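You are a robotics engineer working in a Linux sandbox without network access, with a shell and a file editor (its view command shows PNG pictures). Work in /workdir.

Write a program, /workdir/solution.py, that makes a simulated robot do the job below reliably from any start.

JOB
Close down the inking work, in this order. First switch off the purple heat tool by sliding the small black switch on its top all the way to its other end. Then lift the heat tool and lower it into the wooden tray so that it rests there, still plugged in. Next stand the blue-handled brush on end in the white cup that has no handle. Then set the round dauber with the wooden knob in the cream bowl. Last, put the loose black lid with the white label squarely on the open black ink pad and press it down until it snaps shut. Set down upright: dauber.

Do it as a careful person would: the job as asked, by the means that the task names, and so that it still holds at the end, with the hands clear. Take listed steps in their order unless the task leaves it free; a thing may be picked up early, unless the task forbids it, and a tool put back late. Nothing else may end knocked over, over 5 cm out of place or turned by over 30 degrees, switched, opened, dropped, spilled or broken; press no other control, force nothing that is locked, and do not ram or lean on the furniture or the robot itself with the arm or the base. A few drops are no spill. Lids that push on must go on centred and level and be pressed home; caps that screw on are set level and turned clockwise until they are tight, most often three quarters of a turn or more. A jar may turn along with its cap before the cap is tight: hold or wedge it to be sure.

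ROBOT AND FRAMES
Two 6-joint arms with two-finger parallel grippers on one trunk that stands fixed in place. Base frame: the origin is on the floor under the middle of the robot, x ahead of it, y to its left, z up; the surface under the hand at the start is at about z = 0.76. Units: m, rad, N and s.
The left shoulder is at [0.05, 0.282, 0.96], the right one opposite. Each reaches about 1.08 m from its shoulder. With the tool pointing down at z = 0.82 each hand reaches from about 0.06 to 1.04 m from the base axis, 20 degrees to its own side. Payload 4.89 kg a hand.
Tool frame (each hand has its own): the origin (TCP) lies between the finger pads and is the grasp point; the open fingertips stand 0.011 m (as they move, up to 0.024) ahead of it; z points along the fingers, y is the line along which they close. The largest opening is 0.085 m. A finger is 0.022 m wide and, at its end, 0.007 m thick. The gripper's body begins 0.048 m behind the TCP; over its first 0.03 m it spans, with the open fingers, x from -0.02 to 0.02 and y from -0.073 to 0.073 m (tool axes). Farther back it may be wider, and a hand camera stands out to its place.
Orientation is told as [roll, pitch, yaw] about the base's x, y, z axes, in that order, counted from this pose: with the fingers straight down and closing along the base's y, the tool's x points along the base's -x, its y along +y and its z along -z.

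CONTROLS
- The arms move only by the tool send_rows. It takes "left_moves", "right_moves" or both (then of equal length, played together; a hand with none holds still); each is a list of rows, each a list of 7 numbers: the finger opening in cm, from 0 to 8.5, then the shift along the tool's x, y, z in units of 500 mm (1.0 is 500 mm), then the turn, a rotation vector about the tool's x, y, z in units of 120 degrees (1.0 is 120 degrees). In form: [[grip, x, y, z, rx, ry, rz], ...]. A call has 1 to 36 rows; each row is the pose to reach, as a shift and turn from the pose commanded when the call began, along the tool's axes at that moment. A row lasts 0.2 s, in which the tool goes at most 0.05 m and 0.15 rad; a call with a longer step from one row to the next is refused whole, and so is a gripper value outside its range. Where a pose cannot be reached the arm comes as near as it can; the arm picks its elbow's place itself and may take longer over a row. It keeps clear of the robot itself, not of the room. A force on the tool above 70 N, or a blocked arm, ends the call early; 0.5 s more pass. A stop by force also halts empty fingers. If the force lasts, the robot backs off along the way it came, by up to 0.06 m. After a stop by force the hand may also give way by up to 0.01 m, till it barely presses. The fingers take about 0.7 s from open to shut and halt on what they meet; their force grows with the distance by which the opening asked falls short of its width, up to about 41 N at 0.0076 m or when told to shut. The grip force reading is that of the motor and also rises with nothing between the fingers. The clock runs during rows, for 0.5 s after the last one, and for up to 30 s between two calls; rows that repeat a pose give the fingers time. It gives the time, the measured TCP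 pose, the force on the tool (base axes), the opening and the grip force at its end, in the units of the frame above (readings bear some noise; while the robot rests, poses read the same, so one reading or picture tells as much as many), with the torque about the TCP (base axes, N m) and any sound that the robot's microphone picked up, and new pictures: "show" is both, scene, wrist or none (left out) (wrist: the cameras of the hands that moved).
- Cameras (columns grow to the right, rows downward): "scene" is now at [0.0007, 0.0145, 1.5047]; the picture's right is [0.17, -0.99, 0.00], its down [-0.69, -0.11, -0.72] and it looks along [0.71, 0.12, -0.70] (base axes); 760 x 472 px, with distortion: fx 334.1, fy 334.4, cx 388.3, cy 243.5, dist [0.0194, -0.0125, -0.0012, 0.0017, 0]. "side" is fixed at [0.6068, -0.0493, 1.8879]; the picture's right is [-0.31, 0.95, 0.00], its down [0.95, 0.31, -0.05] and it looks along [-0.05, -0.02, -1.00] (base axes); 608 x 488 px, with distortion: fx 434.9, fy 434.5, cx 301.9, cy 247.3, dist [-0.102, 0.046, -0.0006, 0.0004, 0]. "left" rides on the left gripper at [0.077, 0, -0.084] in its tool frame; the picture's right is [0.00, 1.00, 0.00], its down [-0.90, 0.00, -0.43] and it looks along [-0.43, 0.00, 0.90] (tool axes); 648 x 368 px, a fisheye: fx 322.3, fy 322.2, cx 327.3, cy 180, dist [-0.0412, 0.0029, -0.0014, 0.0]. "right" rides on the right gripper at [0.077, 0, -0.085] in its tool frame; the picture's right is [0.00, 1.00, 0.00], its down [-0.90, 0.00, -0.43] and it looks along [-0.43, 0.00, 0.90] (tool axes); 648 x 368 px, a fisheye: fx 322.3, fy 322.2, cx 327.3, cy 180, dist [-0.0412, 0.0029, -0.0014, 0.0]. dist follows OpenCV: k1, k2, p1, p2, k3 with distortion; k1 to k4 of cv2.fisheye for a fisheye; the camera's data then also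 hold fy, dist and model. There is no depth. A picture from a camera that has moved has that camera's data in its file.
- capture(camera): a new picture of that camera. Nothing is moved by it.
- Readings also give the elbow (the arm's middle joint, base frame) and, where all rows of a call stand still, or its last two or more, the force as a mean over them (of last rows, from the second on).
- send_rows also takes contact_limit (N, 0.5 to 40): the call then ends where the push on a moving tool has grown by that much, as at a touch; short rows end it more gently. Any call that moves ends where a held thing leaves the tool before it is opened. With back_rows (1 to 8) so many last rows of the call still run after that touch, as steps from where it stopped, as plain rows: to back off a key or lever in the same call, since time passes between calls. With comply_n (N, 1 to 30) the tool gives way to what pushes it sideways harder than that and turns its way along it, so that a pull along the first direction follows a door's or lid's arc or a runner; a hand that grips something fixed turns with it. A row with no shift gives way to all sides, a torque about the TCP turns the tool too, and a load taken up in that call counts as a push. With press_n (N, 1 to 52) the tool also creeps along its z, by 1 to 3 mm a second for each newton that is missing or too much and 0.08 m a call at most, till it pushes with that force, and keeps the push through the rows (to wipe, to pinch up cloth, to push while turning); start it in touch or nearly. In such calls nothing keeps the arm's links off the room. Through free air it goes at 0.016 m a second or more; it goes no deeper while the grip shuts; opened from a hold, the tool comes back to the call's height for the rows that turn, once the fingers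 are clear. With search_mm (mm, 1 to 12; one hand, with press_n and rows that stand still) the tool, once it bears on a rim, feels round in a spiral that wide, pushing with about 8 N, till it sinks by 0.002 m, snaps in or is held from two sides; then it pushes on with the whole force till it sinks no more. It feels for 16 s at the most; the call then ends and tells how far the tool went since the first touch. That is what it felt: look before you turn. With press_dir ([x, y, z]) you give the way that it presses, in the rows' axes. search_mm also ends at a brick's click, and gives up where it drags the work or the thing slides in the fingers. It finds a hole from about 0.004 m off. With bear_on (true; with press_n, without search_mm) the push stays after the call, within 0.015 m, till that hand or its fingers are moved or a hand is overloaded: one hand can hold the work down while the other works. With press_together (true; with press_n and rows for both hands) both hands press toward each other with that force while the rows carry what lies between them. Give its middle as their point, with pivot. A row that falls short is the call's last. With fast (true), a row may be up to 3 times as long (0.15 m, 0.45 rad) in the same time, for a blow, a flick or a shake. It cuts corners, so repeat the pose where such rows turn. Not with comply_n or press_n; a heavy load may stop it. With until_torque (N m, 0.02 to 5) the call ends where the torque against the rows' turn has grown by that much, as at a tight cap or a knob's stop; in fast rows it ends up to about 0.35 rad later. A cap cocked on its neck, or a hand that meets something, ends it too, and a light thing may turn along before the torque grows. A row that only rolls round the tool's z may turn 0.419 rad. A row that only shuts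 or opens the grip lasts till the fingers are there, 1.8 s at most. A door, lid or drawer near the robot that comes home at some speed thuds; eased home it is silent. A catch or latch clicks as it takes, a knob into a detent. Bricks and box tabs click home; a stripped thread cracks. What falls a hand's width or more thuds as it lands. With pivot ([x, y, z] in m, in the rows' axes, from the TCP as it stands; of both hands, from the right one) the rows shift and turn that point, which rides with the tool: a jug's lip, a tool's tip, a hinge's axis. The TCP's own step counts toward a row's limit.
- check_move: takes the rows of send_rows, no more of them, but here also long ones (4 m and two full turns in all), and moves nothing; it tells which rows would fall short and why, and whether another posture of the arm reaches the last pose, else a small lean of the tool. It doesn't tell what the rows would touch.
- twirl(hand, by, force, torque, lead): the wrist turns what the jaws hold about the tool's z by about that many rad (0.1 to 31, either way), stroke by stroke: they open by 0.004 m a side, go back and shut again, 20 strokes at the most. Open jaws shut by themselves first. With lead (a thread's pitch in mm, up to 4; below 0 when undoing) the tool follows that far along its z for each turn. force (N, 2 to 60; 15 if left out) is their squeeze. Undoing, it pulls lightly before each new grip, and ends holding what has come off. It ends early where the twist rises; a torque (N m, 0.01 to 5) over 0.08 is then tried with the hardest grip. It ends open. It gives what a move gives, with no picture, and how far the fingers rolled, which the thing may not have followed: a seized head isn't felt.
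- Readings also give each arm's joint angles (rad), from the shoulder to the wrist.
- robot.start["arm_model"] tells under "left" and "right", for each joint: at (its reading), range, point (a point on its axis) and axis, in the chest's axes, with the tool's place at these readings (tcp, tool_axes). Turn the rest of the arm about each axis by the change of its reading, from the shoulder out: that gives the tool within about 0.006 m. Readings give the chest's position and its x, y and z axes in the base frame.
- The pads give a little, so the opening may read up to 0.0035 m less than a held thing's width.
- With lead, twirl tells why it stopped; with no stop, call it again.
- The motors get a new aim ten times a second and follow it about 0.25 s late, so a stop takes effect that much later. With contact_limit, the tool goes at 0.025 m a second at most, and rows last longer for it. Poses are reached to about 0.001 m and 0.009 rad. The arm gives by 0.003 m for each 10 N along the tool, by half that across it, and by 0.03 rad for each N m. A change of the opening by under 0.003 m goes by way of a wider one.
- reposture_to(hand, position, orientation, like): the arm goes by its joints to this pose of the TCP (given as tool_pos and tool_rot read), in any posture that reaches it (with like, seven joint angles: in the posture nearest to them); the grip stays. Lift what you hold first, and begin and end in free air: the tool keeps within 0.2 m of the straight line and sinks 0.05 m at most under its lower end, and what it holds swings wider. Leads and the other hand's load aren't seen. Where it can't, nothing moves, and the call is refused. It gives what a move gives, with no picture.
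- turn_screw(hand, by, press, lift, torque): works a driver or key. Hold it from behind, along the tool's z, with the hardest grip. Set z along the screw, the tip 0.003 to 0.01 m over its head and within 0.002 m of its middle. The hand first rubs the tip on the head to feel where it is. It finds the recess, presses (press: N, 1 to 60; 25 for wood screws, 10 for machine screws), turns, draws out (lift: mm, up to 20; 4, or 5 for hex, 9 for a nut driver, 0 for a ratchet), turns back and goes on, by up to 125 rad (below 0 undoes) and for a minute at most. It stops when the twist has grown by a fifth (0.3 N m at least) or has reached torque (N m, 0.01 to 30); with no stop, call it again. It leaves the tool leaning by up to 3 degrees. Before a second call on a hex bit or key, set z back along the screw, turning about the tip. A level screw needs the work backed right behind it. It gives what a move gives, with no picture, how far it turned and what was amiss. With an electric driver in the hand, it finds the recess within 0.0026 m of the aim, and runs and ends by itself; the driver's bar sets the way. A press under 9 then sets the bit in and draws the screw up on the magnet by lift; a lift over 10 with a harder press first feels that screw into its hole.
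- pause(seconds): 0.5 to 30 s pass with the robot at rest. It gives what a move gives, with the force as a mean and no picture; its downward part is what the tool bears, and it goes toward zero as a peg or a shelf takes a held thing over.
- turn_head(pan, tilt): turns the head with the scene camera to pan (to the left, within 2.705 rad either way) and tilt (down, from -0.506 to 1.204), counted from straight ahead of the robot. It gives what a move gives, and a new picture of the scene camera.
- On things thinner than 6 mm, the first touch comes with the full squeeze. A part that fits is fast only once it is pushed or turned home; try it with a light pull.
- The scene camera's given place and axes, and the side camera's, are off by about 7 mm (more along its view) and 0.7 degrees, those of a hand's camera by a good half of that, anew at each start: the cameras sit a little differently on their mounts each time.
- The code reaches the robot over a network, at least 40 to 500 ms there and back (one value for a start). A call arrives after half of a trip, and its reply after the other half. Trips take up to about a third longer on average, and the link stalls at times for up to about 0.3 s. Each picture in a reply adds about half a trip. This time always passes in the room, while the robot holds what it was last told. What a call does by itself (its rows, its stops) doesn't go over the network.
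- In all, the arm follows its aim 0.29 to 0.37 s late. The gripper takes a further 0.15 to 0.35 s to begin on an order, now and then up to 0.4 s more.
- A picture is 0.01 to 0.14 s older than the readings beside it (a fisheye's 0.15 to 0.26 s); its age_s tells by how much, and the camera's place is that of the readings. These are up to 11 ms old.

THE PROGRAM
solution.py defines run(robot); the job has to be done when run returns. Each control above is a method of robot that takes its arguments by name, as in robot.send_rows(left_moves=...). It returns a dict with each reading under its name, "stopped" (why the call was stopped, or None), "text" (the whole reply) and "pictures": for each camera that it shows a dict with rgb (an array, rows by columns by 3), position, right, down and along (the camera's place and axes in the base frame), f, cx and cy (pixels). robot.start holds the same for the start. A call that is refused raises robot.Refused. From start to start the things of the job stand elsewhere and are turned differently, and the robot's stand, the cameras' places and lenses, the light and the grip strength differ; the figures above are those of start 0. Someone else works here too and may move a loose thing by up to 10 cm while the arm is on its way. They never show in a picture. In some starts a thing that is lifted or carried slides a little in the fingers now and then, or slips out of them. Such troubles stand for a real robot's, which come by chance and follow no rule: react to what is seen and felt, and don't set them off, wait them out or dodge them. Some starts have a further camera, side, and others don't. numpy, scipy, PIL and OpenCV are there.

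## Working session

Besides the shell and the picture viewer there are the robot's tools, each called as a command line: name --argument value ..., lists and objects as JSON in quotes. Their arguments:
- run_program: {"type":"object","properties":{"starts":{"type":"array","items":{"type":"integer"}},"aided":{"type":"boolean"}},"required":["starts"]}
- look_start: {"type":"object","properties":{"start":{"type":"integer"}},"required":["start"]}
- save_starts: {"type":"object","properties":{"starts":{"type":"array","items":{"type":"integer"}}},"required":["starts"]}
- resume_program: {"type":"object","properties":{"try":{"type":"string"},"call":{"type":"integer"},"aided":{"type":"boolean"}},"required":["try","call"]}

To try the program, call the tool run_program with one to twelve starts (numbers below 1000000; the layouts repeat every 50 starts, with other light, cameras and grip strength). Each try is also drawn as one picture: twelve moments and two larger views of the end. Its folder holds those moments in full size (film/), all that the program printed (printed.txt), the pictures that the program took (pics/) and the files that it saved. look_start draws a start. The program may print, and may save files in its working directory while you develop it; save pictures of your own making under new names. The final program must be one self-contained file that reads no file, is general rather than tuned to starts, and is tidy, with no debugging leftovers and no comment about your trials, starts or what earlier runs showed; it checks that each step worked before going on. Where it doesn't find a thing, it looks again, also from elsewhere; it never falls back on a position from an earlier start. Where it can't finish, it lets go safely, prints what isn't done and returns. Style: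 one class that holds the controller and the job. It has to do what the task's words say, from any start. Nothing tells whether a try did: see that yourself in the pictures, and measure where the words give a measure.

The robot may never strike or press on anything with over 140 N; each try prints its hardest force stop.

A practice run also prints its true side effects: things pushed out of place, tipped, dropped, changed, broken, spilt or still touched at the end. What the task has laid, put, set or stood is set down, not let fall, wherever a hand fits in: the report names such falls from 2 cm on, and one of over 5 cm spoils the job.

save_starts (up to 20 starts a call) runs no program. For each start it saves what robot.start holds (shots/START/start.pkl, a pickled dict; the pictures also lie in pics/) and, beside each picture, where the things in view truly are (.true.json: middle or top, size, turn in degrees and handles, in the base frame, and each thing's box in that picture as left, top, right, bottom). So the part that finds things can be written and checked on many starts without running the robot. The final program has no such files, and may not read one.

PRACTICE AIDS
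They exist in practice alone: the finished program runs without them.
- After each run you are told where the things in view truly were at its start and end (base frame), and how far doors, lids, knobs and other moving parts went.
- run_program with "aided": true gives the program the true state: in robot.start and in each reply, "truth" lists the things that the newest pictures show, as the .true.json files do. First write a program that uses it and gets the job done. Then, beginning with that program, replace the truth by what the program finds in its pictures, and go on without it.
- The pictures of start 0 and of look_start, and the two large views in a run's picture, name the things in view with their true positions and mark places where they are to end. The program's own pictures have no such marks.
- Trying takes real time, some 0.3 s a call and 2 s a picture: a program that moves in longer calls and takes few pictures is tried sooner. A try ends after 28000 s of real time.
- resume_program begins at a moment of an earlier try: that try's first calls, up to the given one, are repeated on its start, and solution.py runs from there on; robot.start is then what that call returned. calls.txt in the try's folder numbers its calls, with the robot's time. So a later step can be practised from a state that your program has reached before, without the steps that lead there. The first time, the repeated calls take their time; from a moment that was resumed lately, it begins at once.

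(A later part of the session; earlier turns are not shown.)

```bash
cd /workdir && sed -n 330,720p main.py
```

```text
            room = self.room(placed(pose, body), without, enough) if self.allows(hand, pose) else -np.inf
            cost += 0.02 * sum(np.exp(-apart(pose, other) / 0.01 - norm((pose - other)[:3, :3])) for other in self.blocked)
            merits.append(room - cost - 0.001 * abs(self.posture(hand, pose)[0][3]))
        if max(merits, default=-np.inf) == -np.inf:
            raise RuntimeError(f"it is out of the {hand} hand's reach")
        return int(np.argmax(merits))

    # ------------------------------------------------------------- cameras

    def view_of(self, hand, picture, tool, opening):
        """A picture of a hand camera, with what is needed to measure in it."""
        given = np.eye(4)
        given[:3] = np.transpose([picture[key] for key in ("right", "down", "along", "position")])
        view = SimpleNamespace(
            given=given, camera=given @ self.mount[hand], dist=picture["dist"],
            colour=np.log(picture["rgb"].astype(np.float32) + 12),
            focus=np.array([picture["f"], picture["fy"]]), middle=np.array([picture["cx"], picture["cy"]]))
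        rows, columns = np.indices(view.colour.shape[:2])
        view.clear = np.uint8(np.hypot(columns - view.middle[0], rows - view.middle[1]) < 325)
        view.clear[[0, -1]] = view.clear[:, [0, -1]] = 0
        return self.hiding(view, [placed(tool, part) for part in self.fingers(opening)])

    def look(self, hand):
        """Take a picture at rest. What the hand holds is masked, as it is and as if it had sunk."""
        self.follow(hand, [self.tool(hand)] * 2)
        picture = self.robot.capture(camera=hand)["pictures"][hand]
        view = self.view_of(hand, picture, self.tool(hand), self.width(hand))
        if self.load and self.load.hand == hand:
            if self.load.name == "lid":
                self.measure_load(view)
            for sunk in (0, 0.008):
                view = self.without(view, self.load.name, raised(self.tool(hand) @ self.load.pose, -sunk))
        return view

    def viewpoint(self, spot, yaw, distance, pitch=0.0):
        """The tool pose that has a spot in the clear upper part of the picture."""
        ahead = LENS + distance * unit(np.array([-0.16 if self.load else -0.27, 0, 1]))
        return shifted(*spot) @ turned("ZY", (yaw, pitch)) @ DOWN @ shifted(*-ahead)

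    def look_at(self, hand, spot, yaw, distance):
        """Look at a spot from the direction nearest to yaw that the arm can manage."""
        options = [(self.viewpoint(spot, yaw + turn, distance, pitch), abs(turn) / 50 + abs(pitch) / 20)
                   for turn, pitch in product(np.radians(range(-180, 180, 30)), (0, -0.25, -0.5))]
        self.travel(hand, options[self.choose(hand, options, self.width(hand))][0])
        return self.look(hand)

    @staticmethod
    def project(view, points):
        local = (points - view.camera[:3, 3]) @ view.camera[:3, :3]
        radius = np.hypot(local[..., 0], local[..., 1]) + 1e-9
        angle = np.arctan2(radius, local[..., 2])
        bent = angle * np.polyval([*view.dist[::-1], 1], np.minimum(angle, 1.5) ** 2)
        return local[..., :2] * (bent / radius)[..., None] * view.focus + view.middle

    @staticmethod
    def sample(image, pixels):
        return cv2.remap(image, np.float32(pixels), None, cv2.INTER_LINEAR)

    @staticmethod
    def plane(middle, span, height, cell):
        """A level grid of points, with x along its columns and y along its rows."""
        xs, ys = (np.arange(-reach, reach, cell) + at for at, reach in zip(middle, span))
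        return np.stack(np.broadcast_arrays(xs, ys[:, None], height), axis=-1)

    def outline(self, view, points, count=60):
        """Points round a convex body as the camera sees it, their pixels and outward normals."""
        rays = points - view.camera[:3, 3]
        ahead = unit(unit(rays).mean(axis=0))
        right = unit(np.cross(view.camera[:3, 1], ahead))
        flat = rays @ np.transpose([right, np.cross(ahead, right)]) / (rays @ ahead)[:, None]
        ring = cv2.convexHull(np.float32(flat), returnPoints=False)[:, 0]
        ring = np.append(ring, ring[0])
        way = np.append(0, np.cumsum(norm(np.diff(flat[ring], axis=0), axis=1)))
        stops = (np.arange(count) + np.array([[0.5], [0.4], [0.6]])) * way[-1] / count
        places = np.stack([np.interp(stops, way, column) for column in points[ring].T], axis=-1)
        pixels, before, after = self.project(view, places)
        return places[0], pixels, unit((after - before)[:, ::-1] * (1, -1))

    def hiding(self, view, bodies, margin=4):
        """A copy of a view in which the pixels that convex bodies cover tell nothing."""
        clear = view.clear.copy()
        for points in bodies:
            _, pixels, normals = self.outline(view, points)
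            cv2.fillPoly(clear, [np.int32(pixels + margin * normals)], 0)
        return SimpleNamespace(**{**vars(view), "clear": clear})

    def without(self, view, name, pose):
        return self.hiding(view, [placed(pose, points) for points, _ in THINGS[name].parts], 3)

    def matches(self, views, middle, cell=0.001, half=12, reach=16):
        """Corners seen in two views: the two views' numbers and where each puts it on the table."""
        grid, maps, found = self.plane(middle, (0.35, 0.35), TABLE, cell), [], []
        for view in views:
            pixels = self.project(view, grid)
            grey = self.sample(np.exp(view.colour).mean(axis=-1), pixels)
            clear = cv2.erode(self.sample(view.clear, pixels), np.ones((15, 15)), borderValue=0)
            clear[:half + reach] = clear[-half - reach:] = clear[:, :half + reach] = clear[:, -half - reach:] = 0
            corners = cv2.goodFeaturesToTrack(grey, 400, 0.004, 8, mask=clear, blockSize=7)
            maps.append((grey, clear, [] if corners is None else corners[:, 0].astype(int)))
        for pair in combinations(range(len(views)), 2):
            (one, _, corners), (other, clear, _) = (maps[number] for number in pair)
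            for u, v in corners:
                if not clear[v, u]:
                    continue
                window, patch = (image[v - size:v + size + 1, u - size:u + size + 1]
                                 for image, size in ((other, half + reach), (one, half)))
                score = cv2.matchTemplate(window, patch, cv2.TM_CCOEFF_NORMED)
                _, top, _, (x, y) = cv2.minMaxLoc(score)
                if top < 0.8 or min(x, y) < 1 or max(x, y) >= 2 * reach:
                    continue
                low, high = score[[y, y - 1], [x - 1, x]], score[[y, y + 1], [x + 1, x]]
                shift = np.array([x, y]) - reach + (high - low) / (4 * top - 2 * low - 2 * high + 1e-6)
                score[max(y - 4, 0):y + 5, max(x - 4, 0):x + 5] = 0
                if score.max() < top - 0.04:
                    found.append((pair, (grid[v, u], grid[v, u] + np.append(shift * cell, 0))))
        if len(found) < 20:
            raise RuntimeError("the camera shows too little of the table")
        return (np.array(column) for column in zip(*found))

    def calibrate(self, hand, views, middle):
        """Correct the camera's mount so that rays to the same corner meet, near the table top.

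        Returns the middle of those corners.
        """
        pairs, places = self.matches(views, middle)
        given, cameras = (np.array([getattr(view, key) for view in views])[pairs] for key in ("given", "camera"))
        rays = unit(np.einsum("nkij,nki->nkj", cameras[..., :3, :3], places - cameras[..., :3, 3]))

        def misfit(step):
            poses = given @ nudged(step)
            first, second = np.einsum("nkij,nkj->kni", poses[..., :3, :3], rays)
            base, normal = poses[:, 1, :3, 3] - poses[:, 0, :3, 3], np.cross(first, second)
            depth = (np.cross(base, second) * normal).sum(axis=1) / (normal ** 2).sum(axis=1)
            height = poses[:, 0, 2, 3] + depth * first[:, 2] - TABLE - 0.001
            gap = (base * unit(normal)).sum(axis=1) / depth * views[0].focus[0]
            return np.concatenate([gap, 150 * height, 100 * step[:3], 60 * step[3:]])

        step = np.zeros(6)
        for scale in (2, 0.8, 0.35):
            step = least_squares(misfit, step, loss="cauchy", f_scale=scale, x_scale=0.001).x
        self.mount[hand] = nudged(step)
        for view in views:
            view.camera = view.given @ self.mount[hand]
        return np.median(places[:, 0], axis=0)

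    def survey(self, hand):
        """Four views from high up that cover a hand's half of the table."""
        side, views = SIDE[hand], []
        for x, y, yaw, pitch in ((0.5, 0.22, 0, 0.15), (0.68, 0.38, 1.6, -0.1), (0.82, 0.22, 0, -0.2), (0.68, 0.08, -1.6, 0.1)):
            self.travel(hand, self.viewpoint((x, y * side, TABLE), yaw * side, 0.42, pitch))
            views.append(self.look(hand))
        return views

    def prepare(self):
        """Look the table over with each hand in turn, calibrate its camera and find the things."""
        overview = []
        for hand in SIDE:
            self.park(hand)
        for hand in SIDE:
            views, middle = self.survey(hand), (0.68, 0.15 * SIDE[hand])
            spot = self.calibrate(hand, views, middle)
            views += [self.look_at(hand, spot, yaw * SIDE[hand], 0.23) for yaw in (-1.3, 0.3)]
            self.calibrate(hand, views, middle)
            overview += views
            self.park(hand)
        for name in ("heat tool", "tray", "brush", "cup", "bowl", "dauber", "lid"):
            self.find(name, overview)
        if "dauber" in self.at and self.at["dauber"][2, 3] > TABLE + PAD_TOP / 2:
            self.find("pad", overview, self.at["dauber"][:2, 3], (0.03, 0.03))

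    # ------------------------------------------------------------- finding

    def edges(self, view, parts, pose, reach):
        """A row for each visible outline point: place, normal, its edge's offset and strength, its share."""
        outlines = [self.outline(view, placed(pose, points)) for points, _ in parts]
        offsets, found = np.arange(-reach - 1.5, reach + 1.6, 0.5), []
        for (places, pixels, normals), (_, tone) in zip(outlines, parts):
            bare = np.ones(len(pixels), bool)
            for (_, others, _), (_, other_tone) in zip(outlines, parts):
                if others is not pixels and other_tone is tone:
                    bare &= [cv2.pointPolygonTest(np.float32(others), tuple(at), True) < -1 for at in pixels]
            track = pixels[:, None] + offsets[:, None] * normals[:, None]
            clear, shade = self.sample(view.clear, track), self.sample(view.colour, track) @ tone
            drop = (shade[:, :-4] - shade[:, 4:]) * clear[:, :-4] * clear[:, 4:]
            merit = drop / (1 + (offsets[2:-2] / reach) ** 2)
            if tone is PLAIN:
                drop = abs(drop)
                merit = np.tanh(2 * drop)
                merit[:, 5:] -= 1.2 * np.maximum.accumulate(merit, axis=1)[:, :-5]
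            best = np.argmax(merit[:, 1:-1], axis=1)
            low, top, high = (drop[np.arange(len(best)), best + k] for k in range(3))
            fine = np.clip((high - low) / np.maximum(4 * top - 2 * low - 2 * high, 1e-6), -1, 1)
            rows = np.column_stack([places, normals, offsets[3 + best] + fine / 2, np.clip(top / 0.3, 0, 1),
                                    np.full(len(best), 1 / max(bare.sum(), 20))])
            found.append(rows[bare & (clear[:, len(offsets) // 2] > 0)])
        return np.vstack(found)

    def fit(self, name, views, pose, slack=FLAT, reach=12.0, axes=None):
        """Refine a pose; give it and the share of the visible outline that lies on edges.

        The slack counts in the given axes, else in the base's axes at the thing's origin.
        """
        parts, slack, total = THINGS[name].parts, np.array(slack, float), np.zeros(6)
        axes = shifted(*pose[:3, 3]) if axes is None else axes
        if not THINGS[name].period and pose[2, 2] > 0.8:
            slack[5] = 0
        for span in (reach, reach, reach / 2, 3.0, 2.0):
            slopes, seen = [], []
            for view in views:
                rows = self.edges(view, parts, pose, span)
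                moved = [placed(axes @ nudged(step) @ inv(axes), rows[:, :3]) for step in np.diag(slack) * 0.01]
                flow = self.project(view, np.array(moved)) - self.project(view, rows[:, :3])
                slopes.append((flow * rows[:, 3:5]).sum(axis=-1).T * 100)
                seen.append(rows[:, 5:])
            slopes, (offset, strength, share) = np.vstack(slopes), np.vstack(seen).T
            step, scale = np.zeros(6), span
            for _ in range(6):
                weight = (strength / (1 + ((offset - slopes @ step) / scale) ** 2)) ** 2 / 4
                normal = (slopes.T * weight) @ slopes + np.eye(6)
                step = np.linalg.solve(normal, slopes.T @ (weight * offset) - total)
                scale = max(scale * 0.75, span / 3, 1.0)
            total += step
            pose = axes @ nudged(step * slack) @ inv(axes) @ pose
        hits = strength * (abs(offset - slopes @ step) < 1.5)
        return pose, hits @ share / max(share.sum(), 0.3 * len(parts))

    def best_fit(self, name, views, starts, *terms):
        return max((self.fit(name, views, start, *terms) for start in starts), key=lambda fit: fit[1])

    def candidates(self, name, views, middle, span, stance, cell=0.0025):
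        """Places at which edges follow the outline seen from above: poses to start a fit from, and a score."""
        model, (points, tone) = THINGS[name], THINGS[name].sign
        ring = cv2.convexHull(np.float32(placed(stance, points)[:, :2]))[:, 0]
        centre = (ring.min(axis=0) + ring.max(axis=0)) / 2
        size = int(norm(ring - centre, axis=1).max() / cell) + 4
        grid = self.plane(middle, np.add(span, size * cell), TABLE + placed(stance, (0, 0, model.level))[2], cell)
        field, cover = np.zeros((3, *grid.shape[:2]), np.float32), 0.3
        for view in views:
            pixels = self.project(view, grid)
            shade = cv2.GaussianBlur(view.colour @ np.float32(tone), (0, 0), 1.3)
            down, across = np.gradient(cv2.GaussianBlur(self.sample(shade, pixels), (0, 0), 0.7))
            clear, steep = cv2.erode(self.sample(view.clear, pixels), np.ones((5, 5))), np.hypot(across, down)
            field += np.array([across, down, steep]) * clear / (steep + 0.1)
            cover += clear
        field /= cover
        period = model.period if stance[2, 2] > 0.9 else 2 * np.pi
        flips = np.linspace(0, 2 * np.pi, 12 if period > model.period else 2 if period > np.pi else 1, endpoint=False)
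        yaws, scores = np.arange(0, min(period, np.pi) or 1e-9, 2 / size), []
        for yaw in yaws:
            stamp = np.zeros((2 * size + 1, 2 * size + 1), np.uint8)
            corners = (ring - centre) @ turned("z", yaw)[:2, :2].T / cell + size
            cv2.fillConvexPoly(stamp, np.int32(corners * 16), 1, shift=4)
            down, across = np.gradient(cv2.GaussianBlur(np.float32(stamp), (0, 0), 0.7))
            length, inside = np.hypot(across, down).sum(), np.float32(cv2.erode(stamp, np.ones((7, 7))))
            # Edges inside the outline count against a dark, even thing.
            stamps = across / length, down / length, -inside / (inside.sum() + 1) * (0.5 if tone is DARK else 0)
            scores.append(sum(cv2.matchTemplate(*pair, cv2.TM_CCORR) for pair in zip(field, stamps)))
        best, turn = np.max(scores, axis=0), np.argmax(scores, axis=0)
        for _ in range(3):
            _, score, _, (column, row) = cv2.minMaxLoc(best)
            place = shifted(*grid[row + size, column + size, :2], TABLE) @ turned("z", yaws[turn[row, column]])
            yield [place @ turned("z", flip) @ shifted(*-centre) @ stance for flip in flips], score
            cv2.circle(best, (column, row), 8, -1, -1)

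    def sightings(self, name, views, middle=(0.66, 0.08), span=(0.36, 0.56)):
        """Search views for a thing; give pairs of a quality and a pose, the best first."""
        found = []
        for stance in THINGS[name].stances:
            for starts, score in self.candidates(name, views, middle, span, stance):
                pose, support = self.best_fit(name, views, starts, FLAT, 8.0)
                # It may lie on or lean against something else.
                propped, better = self.fit(name, views, pose, FREE)
                if better > max(support + 0.15, 0.6) and propped[2, 3] > TABLE - 0.002:
                    pose, support = propped, better
                if name == "heat tool":
                    support *= 0.8 + 0.2 * self.switch_on(views, pose)[1]
                found.append((support * min(score / 0.22, 1), pose))
        return sorted(found, key=lambda entry: -entry[0])

    def find(self, name, views, *area):
        """Note where views show a thing; tell whether they do."""
        quality, pose = self.sightings(name, views, *area)[0]
        there = quality > (0.72 if name in PAPERS else 0.55)
        if there:
            self.at[name] = pose
        return there

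    def find_near(self, hand, name, pose):
        views = [self.look_at(hand, (*pose[:2, 3], TABLE), yaw, 0.3) for yaw in (-1.3, 0, 1.3)]
        return self.find(name, views, pose[:2, 3], (0.16, 0.16))

    def seek(self, hand, name):
        """Look for a thing round its last place, then wherever views from high up hint at it."""
        if self.load and self.load.name == "heat tool":
            # Carried about, it would sweep the table with its cord.
            self.put_back()
        last = self.at.get(name)
        if last is not None and self.safely(self.find_near, hand, name, last):
            # If it has not moved, the view that missed it was a poor one.
            if apart(last, self.at[name]) < 0.008 and abs(turn_between(last, self.at[name], THINGS[name].period)) < 0.1:
                self.strictness[name] *= 0.6
            return
        views = []
        for surveyor in sorted(SIDE, key=lambda side: side != hand):
            views += self.survey(surveyor)
            self.park(surveyor)
            for quality, pose in self.sightings(name, views)[:3]:
                if quality > 0.4 and self.safely(self.find_near, hand, name, pose):
                    return
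            self.park(hand)
        self.at.pop(name, None)
        raise RuntimeError(f"the {name} is not to be seen")

    def pose_of(self, hand, name):
        if name not in self.at:
            self.seek(hand, name)
        return self.at[name]

    def track(self, name, views, least=0.55, update=True):
        """Tell whether a thing is still at its place, and refine that."""
        pose, support = self.fit(name, views, self.at[name])
        there = support > least * self.strictness[name] and apart(pose, self.at[name]) < 0.012
        if there and update and support > least:
            self.at[name] = pose
        return there

    def confirm(self, hand, name, views, least=0.55, update=True):
        """Go on only if a thing is still at its place; else find it again and begin the step anew."""
        if not self.track(name, views, least, update):
            self.seek(hand, name)
            raise RuntimeError(f"the {name} was not seen at its place")

    def measure_load(self, view):
        """Measure how the thing in the hand sits between the fingers."""
        tool = self.tool(self.load.hand)
        starts = [raised(tool @ self.load.pose, -sunk) for sunk in (0, 0.005, -0.005)]
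        pose, support = self.best_fit(self.load.name, [view], starts, GRIPPED, 12.0, tool)
        if support > 0.5:
            self.load.pose = inv(tool) @ pose

    def switch_on(self, views, pose):
        """The switch's place along a heat tool, and how well it is seen."""
        starts = [pose @ shifted(x) for x in (SWITCH_ON, SWITCH_OFF)]
        switch, support = self.best_fit("switch", views, starts, (0.005, 0.005, 0, 0, 0, 0), 6.0)
        return (inv(pose) @ switch)[0, 3], support

    def dark_lines(self, views, middle, reach, cell=0.002):
        """A function that tells, for places on the table, how much a thin line like the cord darkens them."""
        grid = self.plane(middle, (reach, reach), TABLE + 0.003, cell)
        line, cover = np.zeros((2, *grid.shape[:2]))
        for view in views:
            pixels = self.project(view, grid)
            shade = self.sample(view.colour, pixels).max(axis=-1)
            filled = cv2.morphologyEx(shade, cv2.MORPH_CLOSE, np.ones((7, 7)))
            clear = self.sample(view.clear, pixels)
            line += clear * np.minimum(filled - shade, 0.5)
            cover += clear
        line = cv2.GaussianBlur((line + 0.02) / (cover + 0.2), (0, 0), 0.8)
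        return lambda places: map_coordinates(line, ((places[:, :2] - grid[0, 0, :2]) / cell).T[::-1], order=1)

    def trace_cord(self, views, pose, length=0.5, step=0.01):
        """Follow the cord from the heat tool's rear along the darkest thin line.

        Returns a row for each step: x, y and heading.
        """
        rear = placed(pose, (0.1, 0, 0))[:2]
        darkness = self.dark_lines(views, rear, length + 0.02)
        bends = np.linspace(-0.5, 0.5, 11)
        paths = np.array([[[*rear, yaw_of(pose) + bend]] for bend in bends * 2])
        scores = np.zeros(len(paths))
        for _ in range(round(length / step)):
            paths, scores = np.repeat(paths, len(bends), axis=0), np.repeat(scores, len(bends))
            bend = np.resize(bends, len(paths))
            heading = paths[:, -1, 2] + bend
            place = paths[:, -1, :2] + step * np.column_stack([np.cos(heading), np.sin(heading)])
            fresh = norm(paths[:, :-3, :2] - place[:, None], axis=-1).min(axis=1, initial=1) > 0.015
            scores = scores + fresh * darkness(place) - 0.3 * bend ** 2
            paths = np.append(paths, np.column_stack([place, heading])[:, None], axis=1)
            order = np.argsort(-scores)
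            _, first = np.unique(np.round(paths[order, -1] / (0.003, 0.003, 0.25)), axis=0, return_index=True)
            keep = order[np.sort(first)[:600]]
            paths, scores = paths[keep], scores[keep]
        return paths[0]

    # ------------------------------------------------------------ handling

    def approach(self, hand, name, grips, opening, width):
        """Hover over the best of some grips on a thing, once the thing is seen to be there.

        Grips are pairs of a tool pose in the thing's frame and a cost; the chosen pose is
        returned, drawn back so far that fingers shut to the thing's width clear what it lies on.
```

```bash
cd /workdir && sed -n 720,1250p main.py
```

```text
        returned, drawn back so far that fingers shut to the thing's width clear what it lies on.
        """
        tips, place = np.vstack(self.fingers(width)), self.pose_of(hand, name)
        options, body = [], placed(place, THINGS[name].cloud)
        for grip, cost in grips:
            pose = place @ grip
            floor = body[norm(body[:, :2] - pose[:2, 3], axis=1) < 0.04, 2].min()
            if pose[2, 2] < -0.6:
                short = max(max(floor, TABLE) + 0.0005 - placed(pose, tips)[:, 2].min(), 0)
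                options.append((pose @ shifted(z=short / pose[2, 2]), cost))
        pose = options[self.choose(hand, options, opening, name)][0]
        self.travel(hand, raised(pose, 0.1), opening)
        self.confirm(hand, name, [self.look(hand)])
        return inv(place) @ pose

    def descend(self, hand, name, grip):
        """Come down to a pose on a thing, looking on the way whether it stays there."""
        for height in (0.035, 0.0):
            self.lower(hand, raised(self.at[name] @ grip, height))
            self.confirm(hand, name, [self.look(hand)], 0.4 if height else 0.3, update=height > 0)
        self.settle(hand, self.at[name] @ grip)

    def pick(self, hand, name, grip, widths):
        """Grip a thing from over it; it must be within widths between the fingers."""
        opening = self.opening[hand]
        self.descend(hand, name, grip)
        self.jaws(hand, 0)
        if not widths[0] < self.width(hand) < widths[1]:
            self.jaws(hand, opening)
            raise RuntimeError(f"the fingers missed the {name}")
        pose = inv(grip)
        pose[[0, 2], 3] = (inv(self.tool(hand)) @ self.at[name])[[0, 2], 3]
        self.load = SimpleNamespace(hand=hand, name=name, pose=pose, width=self.width(hand), origin=self.at[name])
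        self.strictness[name] = 1.0

    def over(self, site, spot, height=0.0):
        """The tool pose that holds the load over a spot, given in a site's frame."""
        return raised(self.at[site] @ spot @ inv(self.load.pose), height)

    def bring(self, site, spot, height, ahead=0.0):
        """Carry the load over a spot, looking at the site from a little ahead on the camera's side."""
        hand, goal = self.load.hand, self.over(site, spot, height)
        self.travel(hand, shifted(*unit(goal[:2, 0]) * ahead) @ goal)
        self.confirm(hand, site, [self.look(hand)], 0.5)
        self.move(hand, self.over(site, spot, height), 0.02)

    def set_down(self, site, spot, force, gap, aside=0.0):
        """Lower the load onto a spot until it bears, and let go.

        If it bears too early, as on a rim, it is set down that far aside along its own x.
        """
        hand = self.load.hand
        self.lower(hand, self.over(site, spot, 0.03))
        self.confirm(hand, site, [self.look(hand)], 0.3, update=False)
        if self.touch_down(hand, self.over(site, spot), force, 0.008) > 0.008 and aside:
            spot = spot @ shifted(aside)
            self.rise(hand, 0.01)
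            self.move(hand, self.over(site, spot, 0.028))
            self.touch_down(hand, self.over(site, spot), force, 0.008)
        self.release(self.at[site] @ spot, gap)

    def release(self, pose, gap):
        """Open the fingers by a gap and note the pose in which the load stays."""
        hand = self.load.hand
        self.at[self.load.name], self.load = pose, None
        self.jaws(hand, min(self.width(hand) + gap, WIDE))

    def put_back(self):
        """Set the load down where it came from."""
        hand, goal = self.load.hand, self.load.origin @ inv(self.load.pose)
        self.travel(hand, raised(goal, 0.025))
        self.touch_down(hand, goal, 2, 0.025)
        self.release(self.load.origin, 0.015)

    def is_near(self, name, site, reach=0.08):
        return name in self.at and site in self.at and apart(self.at[name], self.at[site]) < reach

    # ----------------------------------------------------------- heat tool

    @staticmethod
    def tool_grips(along, height, flips=(0, np.pi)):
        return [(shifted(along) @ turned("XZY", (roll, flip, pitch)) @ DOWN @ shifted(z=-height),
                 (abs(roll) + abs(pitch)) / 30)
                for flip, roll, pitch in product(flips, (0, -0.3, 0.3), (0, -0.3, 0.3))]

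    def switch_off(self):
        """Rest the shut fingertips on the switch and draw it to the rear."""
        hand, name = "right", "heat tool"
        grips = [(shifted(z=SWITCH_TOP + 0.012) @ grip, cost) for grip, cost in self.tool_grips(0, self.fingertip(0))]
        grip = self.approach(hand, name, grips, WIDE, 0)
        place, support = self.switch_on([self.look(hand)], self.at[name])
        grip = shifted(place if support > 0.6 else SWITCH_ON) @ grip
        self.jaws(hand, 0)
        self.descend(hand, name, grip)
        if abs(self.touch_down(hand, raised(self.tool(hand), -0.012), 3, 0.008)) > 0.006:
            raise RuntimeError("the fingertips missed the switch")
        self.rise(hand, -0.0025)
        self.move(hand, shifted(*self.at[name][:3, 0] * 0.017) @ self.tool(hand), 0.002)
        self.rise(hand, 0.03)
        self.travel(hand, raised(self.at[name] @ grip, 0.05), WIDE)

    def is_switched_off(self):
        views = [self.look("right")]
        if "heat tool" not in self.at or not self.track("heat tool", views):
            return False
        place, support = self.switch_on(views, self.at["heat tool"])
        return support > 0.6 and place > SWITCH_OFF - 0.003

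    def tool_route(self, cord, spot):
        """Poses of the heat tool on its way over a spot in the tray, and how far its cord bends there.

        It turns the way that takes the curl out of the cord.
        """
        start, end = self.at["heat tool"], self.at["tray"] @ spot
        onward = cord[25:40, 2].mean()
        away = onward + wrap(CORD_WAY - onward)
        yaw = away + wrap(yaw_of(end) - away)
        stops = np.linspace((*start[:2, 3], yaw_of(start)), (*end[:2, 3], yaw), 13)
        route = [shifted(x, y, TABLE + 0.03 + CARRY_HEIGHT) @ turned("z", heading) for x, y, heading in stops]
        return route, abs(yaw - away)

    def lift_tool(self, spots):
        """Pick the heat tool up so that the wrist can follow the route to one of the spots, and follow it."""
        hand, name = "right", "heat tool"
        for needed in (name, "tray"):
            self.pose_of(hand, needed)
        views = self.survey(hand)
        self.confirm(hand, name, views, 0.4, update=False)
        views = [self.without(view, name, self.at[name]) for view in views]
        self.confirm(hand, "tray", views, 0.4, update=False)
        for paper in PAPERS:
            if paper not in self.homes and self.find(paper, self.bare(views), *CORD_ZONE):
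                self.homes[paper] = self.at[paper]
        cord = self.trace_cord(views, self.at[name])
        routes = [self.tool_route(cord, spot) for spot in spots]

        def effort(grip, route, bend):
            return bend + sum(not self.reaches(hand, pose @ grip) for pose in route) * 5

        grips = [(grip, cost + min(effort(grip, *route) for route in routes) / 300)
                 for grip, cost in self.tool_grips(0.012, -0.003)]
        grip = self.approach(hand, name, grips, 0.072, 0.05)
        self.pick(hand, name, grip, (0.044, 0.056))
        poses = [self.tool(hand)]
        for pose in min(routes, key=lambda route: effort(grip, *route))[0]:
            poses += self.path(hand, poses[-1], pose @ grip, 0.02)
        self.follow(hand, poses[1:])

    def stow_tool(self):
        hand = "right"
        spots = [turned("z", flip) @ shifted(-0.011, 0, TRAY_FLOOR + 0.03) for flip in (0, np.pi)]
        if not self.load:
            self.lift_tool(spots)
        spot = min(spots, key=lambda spot: norm((self.over("tray", spot) - self.tool(hand))[:3, :3]))
        self.bring("tray", spot, 0.07, 0.04)
        self.set_down("tray", spot, 5, 0.02, -0.007)
        self.rise(hand, 0.08)

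    def is_in_tray(self):
        name = "heat tool"
        if not self.is_near(name, "tray"):
            return False
        spot, yaw = placed(self.at["tray"], (0, 0, 0.03)), yaw_of(self.at["tray"])
        views = [self.look_at("right", spot, wrap(yaw + turn), 0.25) for turn in (np.pi / 2, 0)]
        self.confirm("right", name, views)
        self.confirm("right", "tray", [self.without(view, name, self.at[name]) for view in views])
        askew = abs(turn_between(self.at["tray"], self.at[name], np.pi))
        return self.is_near(name, "tray", 0.035) and askew < 0.3

    # --------------------------------------------------------------- brush

    @staticmethod
    def brush_grips():
        """Leaning grips with the camera over the end that will go down, the bristles if it can be."""
        return [(turned("z", flip) @ shifted(along) @ turned("y", 0.44) @ DOWN,
                 abs(along - 0.025) / 5 + 0.003 * flip)
                for flip, along in product((0, np.pi), (0.025, 0.045, 0.06))]

    def stand_brush(self):
        hand = "left"
        if not self.load:
            self.pick(hand, "brush", self.approach(hand, "brush", self.brush_grips(), 0.028, 0.01), (0.004, 0.016))
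            self.rise(hand, 0.06, 0.02)
        cup = self.pose_of(hand, "cup")
        end = np.sign(self.load.pose[0, 0])
        spots, options = [], []
        for yaw in np.radians(range(-180, 180, 15)):
            spot = shifted(z=CUP_FLOOR) @ turned("ZY", (yaw, 0.3 - np.pi / 2)) @ shifted(BRUSH_END) @ turned("z", np.pi * (end > 0))
            handle = placed(cup @ turned("z", yaw), (0.07, 0, 0))[:2]
            others = [norm(handle - self.at[name][:2, 3]) for name in ("dauber", "bowl", "lid") if name in self.at]
            spots.append(spot)
            options.append((self.over("cup", spot), -min([0.16, *others]) / 5))
        spot = spots[self.choose(hand, options, 0.03, "cup")]
        yaw = yaw_of(self.over("cup", spot) @ DOWN)
        self.confirm(hand, "cup", [self.look_at(hand, placed(cup, (0, 0, 0.04)), yaw, 0.24)])
        self.travel(hand, self.over("cup", spot, 0.1))
        if self.move(hand, self.over("cup", spot, 0.035), 0.004, contact_limit=2):
            raise RuntimeError("the brush met the cup's rim")
        self.set_down("cup", spot, 1.5, 0.02)
        self.move(hand, self.tool(hand) @ shifted(z=-0.07), 0.02)

    def is_in_cup(self):
        if not self.is_near("brush", "cup", 0.12):
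            return False
        spot, yaw = placed(self.at["cup"], (0, 0, 0.1)), self.posture("left", self.tool("left"))[0][[0, 3]].sum()
        views = [self.look_at("left", spot, yaw + turn, 0.24) for turn in (0, 1.5)]
        self.confirm("left", "cup", views)
        views = [self.without(view, "cup", self.at["cup"]) for view in views]
        starts = [self.at["cup"] @ turned("z", yaw) @ shifted(-0.02, 0, CUP_FLOOR) @ turned("y", 0.55 - np.pi / 2)
                  @ shifted(BRUSH_END) @ turned("z", flip)
                  for yaw, flip in product(np.radians(range(0, 360, 15)), (0, np.pi))]
        pose, support = self.best_fit("brush", views, starts, FREE)
        if support > 0.4:
            self.at["brush"] = pose
        return support > 0.4

    # -------------------------------------------------------------- dauber

    @staticmethod
    def dauber_grips(pose):
        """Round the disc if it stands; slantwise round the knob if it lies."""
        if pose[2, 2] > 0.8:
            return [(shifted(z=0.01) @ turned("ZY", (yaw, pitch)) @ DOWN @ shifted(z=-0.021), -pitch / 30)
                    for yaw, pitch in product(np.radians(range(-90, 91, 30)), (0, -0.25))]
        below = np.arctan2(-pose[2, 1], -pose[2, 0])
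        return [(shifted(z=0.053) @ turned("ZYZ", (below, -slant, flip)) @ DOWN @ shifted(z=-0.012), abs(slant - 1.1) / 50)
                for slant, flip in product((0.8, 0.95, 1.1, 1.25), (0, np.pi))]

    def set_dauber(self):
        hand, name = "left", "dauber"
        bowl = self.pose_of(hand, "bowl")
        spots = [shifted(z=BOWL_FLOOR) @ turned("z", yaw) for yaw in np.radians(range(-180, 180, 15))]
        if not self.load:
            pose = self.pose_of(hand, name)
            grips = [(grip, cost) for grip, cost in self.dauber_grips(pose)
                     if any(self.allows(hand, bowl @ spot @ grip) for spot in spots)]
            grip = self.approach(hand, name, grips, 0.055 if pose[2, 2] > 0.8 else 0.042, 0.025)
            self.pick(hand, name, grip, (0.018, 0.038))
            self.rise(hand, 0.03, 0.015)
        spot = spots[self.choose(hand, [(self.over("bowl", spot), 0) for spot in spots], 0.043)]
        self.bring("bowl", spot, 0.065)
        self.set_down("bowl", spot, 2, 0.01)
        self.move(hand, self.tool(hand) @ shifted(z=-0.07), 0.015)

    def is_in_bowl(self):
        if not self.is_near("dauber", "bowl"):
            return False
        views = [self.look_at("left", placed(self.at["bowl"], (0, 0, 0.02)), 0, 0.2)]
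        self.confirm("left", "bowl", views)
        starts = [self.at["bowl"] @ shifted(x, y, BOWL_FLOOR) for x, y in product((0, -0.01, 0.01), repeat=2)]
        pose, support = self.best_fit("dauber", views, starts)
        if support > 0.5:
            self.at["dauber"] = pose
        return support > 0.5

    # ----------------------------------------------------------------- lid

    @staticmethod
    def lid_grips():
        return [(shifted(along) @ turned("ZY", (flip, pitch)) @ DOWN, abs(along) / 3 + abs(pitch) / 30)
                for flip, along, pitch in product((0, np.pi), (0, -0.02, 0.02), (0, -0.3, 0.3))]

    def close_pad(self):
        """Lower the lid onto the pad and press, a little to one side or the other if it does not snap."""
        hand = "left"
        if not self.load:
            self.confirm(hand, "pad", [self.look_at(hand, self.pose_of(hand, "pad")[:3, 3], 0, 0.2)])
            self.pick(hand, "lid", self.approach(hand, "lid", self.lid_grips(), 0.081, 0.069), (0.063, 0.073))
            self.rise(hand, 0.04, 0.015)
        self.pose_of(hand, "pad")
        spots = [shifted(z=LID_SHUT) @ turned("z", flip) for flip in (0, np.pi)]
        spot = spots[self.choose(hand, [(self.over("pad", spot), 0) for spot in spots], WIDE, "pad")]
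        self.bring("pad", spot, 0.055, -0.03)
        self.lower(hand, self.over("pad", spot, 0.018))
        self.look(hand)
        self.heard = ""
        for x, y in ((0, 0), (1, 0), (-1, 0), (0, 1), (0, -1)):
            goal = self.over("pad", shifted(x * 0.0017, y * 0.0017) @ spot)
            self.settle(hand, raised(goal, 0.01))
            if self.touch_down(hand, goal, 4, pace=0.001) < -0.004:
                raise RuntimeError("the lid did not meet the pad")
            self.follow(hand, [self.tool(hand)] * 8, press_n=18)
            self.rise(hand, 0.008)
            if "snap" in self.heard:
                self.release(self.tool(hand) @ self.load.pose, 0.013)
                self.rise(hand, 0.05)
                return
            self.rise(hand, 0.008)
        self.seek(hand, "pad")
        raise RuntimeError("the lid does not snap shut")

    def is_shut(self):
        if "snap" not in self.heard or not self.track("lid", [self.look("left")]):
            return False
        return apart(self.at["lid"], self.at["pad"]) < 0.008

    # --------------------------------------------------------------- paper

    def bare(self, views):
        """Views in which what may lie on the papers, or pass for them, is masked."""
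        for name in self.at.keys() & {"heat tool", "tray", "lid"}:
            views = [self.without(view, name, self.at[name]) for view in views]
        return views

    def stray_papers(self):
        return [name for name, home in self.homes.items()
                if apart(self.at[name], home) > 0.04 or abs(turn_between(self.at[name], home, np.pi)) > np.radians(25)]

    def paper_holds(self, name):
        """Tool poses with both fingertips on a paper, each with its opening and the table that they cover."""
        edge = THINGS[name].cloud[:, :2].max(axis=0)
        for opening, x, y, yaw in product((0.07, 0.045, 0.02), (0, -0.025, 0.025), (0, -0.017, 0.017),
                                          np.radians(range(-180, 180, 30))):
            grip = shifted(x, y) @ turned("z", yaw) @ DOWN @ shifted(z=-self.fingertip(opening))
            across = opening / 2 + np.linspace(-0.004, 0.012, 5)
            prints = placed(grip, list(product(np.linspace(-0.015, 0.015, 7), [*across, *-across], [0])))
            if (abs(prints[:, :2]) < edge + 0.006).all():
                yield grip, opening, prints

    def slide_papers_back(self):
        """Set the fingertips on a paper that the cord has dragged and draw it home, clear of the cord."""
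        hand = "right"
        for name in self.stray_papers():
            views = self.bare([self.look_at(hand, self.at[name][:3, 3], 0, 0.24)])
            if not self.track(name, views):
                raise RuntimeError(f"the {name} was not seen at its place")
            start, home = self.at[name], self.homes[name]
            way = np.append((home - start)[:2, 3], turn_between(start, home, np.pi))
            route = [shifted(*start[:2, 3] + (x, y), TABLE) @ turned("z", yaw_of(start) + yaw)
                     for x, y, yaw in np.linspace(0, way, 12)]
            darkness, options = self.dark_lines(views, start[:2, 3], 0.25), []
            holds = [hold for hold in self.paper_holds(name) if self.reaches(hand, route[-1] @ hold[0])]
            for grip, opening, prints in holds:
                hindered = np.mean([darkness(placed(pose, prints)).max() for pose in route])
                options.append((route[0] @ grip, (darkness(placed(start, prints)).max() + hindered) / 10 - opening / 10))
            grip, opening, _ = holds[self.choose(hand, options, 0.05)]
            self.travel(hand, raised(route[0] @ grip, 0.02), opening)
            if abs(self.touch_down(hand, route[0] @ grip, 2)) > 0.004:
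                raise RuntimeError(f"the fingertips missed the {name}")
            self.move(hand, route[-1] @ inv(route[0]) @ self.tool(hand), 0.004, press_n=4)
            self.rise(hand, 0.03)

    def are_papers_home(self):
        views = self.bare(self.survey("right"))
        for name, home in self.homes.items():
            self.at[name] = home
            if not (self.track(name, views, 0.5) or self.find(name, views, *CORD_ZONE)):
                closer = self.bare([self.look_at("right", home[:3, 3], yaw, 0.3) for yaw in (-1.3, 0, 1.3)])
                if not (self.track(name, closer, 0.4) or self.find(name, closer, *CORD_ZONE)):
                    raise RuntimeError(f"the {name} is not to be seen")
        return not self.stray_papers()

    # ------------------------------------------------------------- the job

    def safely(self, action, *arguments):
        """What an action gives, or False if it runs into trouble."""
        try:
            result = action(*arguments)
        except (RuntimeError, self.robot.Refused) as trouble:
            print(f"Trouble: {trouble}.")
            return False
        return result is None or result

    def attempt(self, act, is_done):
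        """Do a step until it is seen to be done; tell whether it is."""
        for _ in range(12):
            self.safely(act)
            if not self.load and self.safely(is_done):
                return True
        if self.load:
            self.safely(self.put_back)
        return False

    def run(self):
        steps = [("right", "switch off the heat tool", self.switch_off, self.is_switched_off),
                 ("right", "lay the heat tool in the tray", self.stow_tool, self.is_in_tray),
                 ("left", "stand the brush in the cup", self.stand_brush, self.is_in_cup),
                 ("left", "set the dauber in the bowl", self.set_dauber, self.is_in_bowl),
                 ("left", "shut the ink pad with its lid", self.close_pad, self.is_shut),
                 ("right", "slide back the paper that the cord dragged", self.slide_papers_back, self.are_papers_home)]
        self.safely(self.prepare) or self.safely(self.prepare)
        while steps:
            hand, _, act, is_done = steps[0]
            done = self.attempt(act, is_done)
            if done:
                steps.pop(0)
            if not (done and steps and steps[0][0] == hand):
                self.safely(self.park, hand)
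            if not done:
                break
        for _, wording, _, _ in steps:
            print(f"Not done: {wording}.")


def run(robot):
    InkingJob(robot).run()
```

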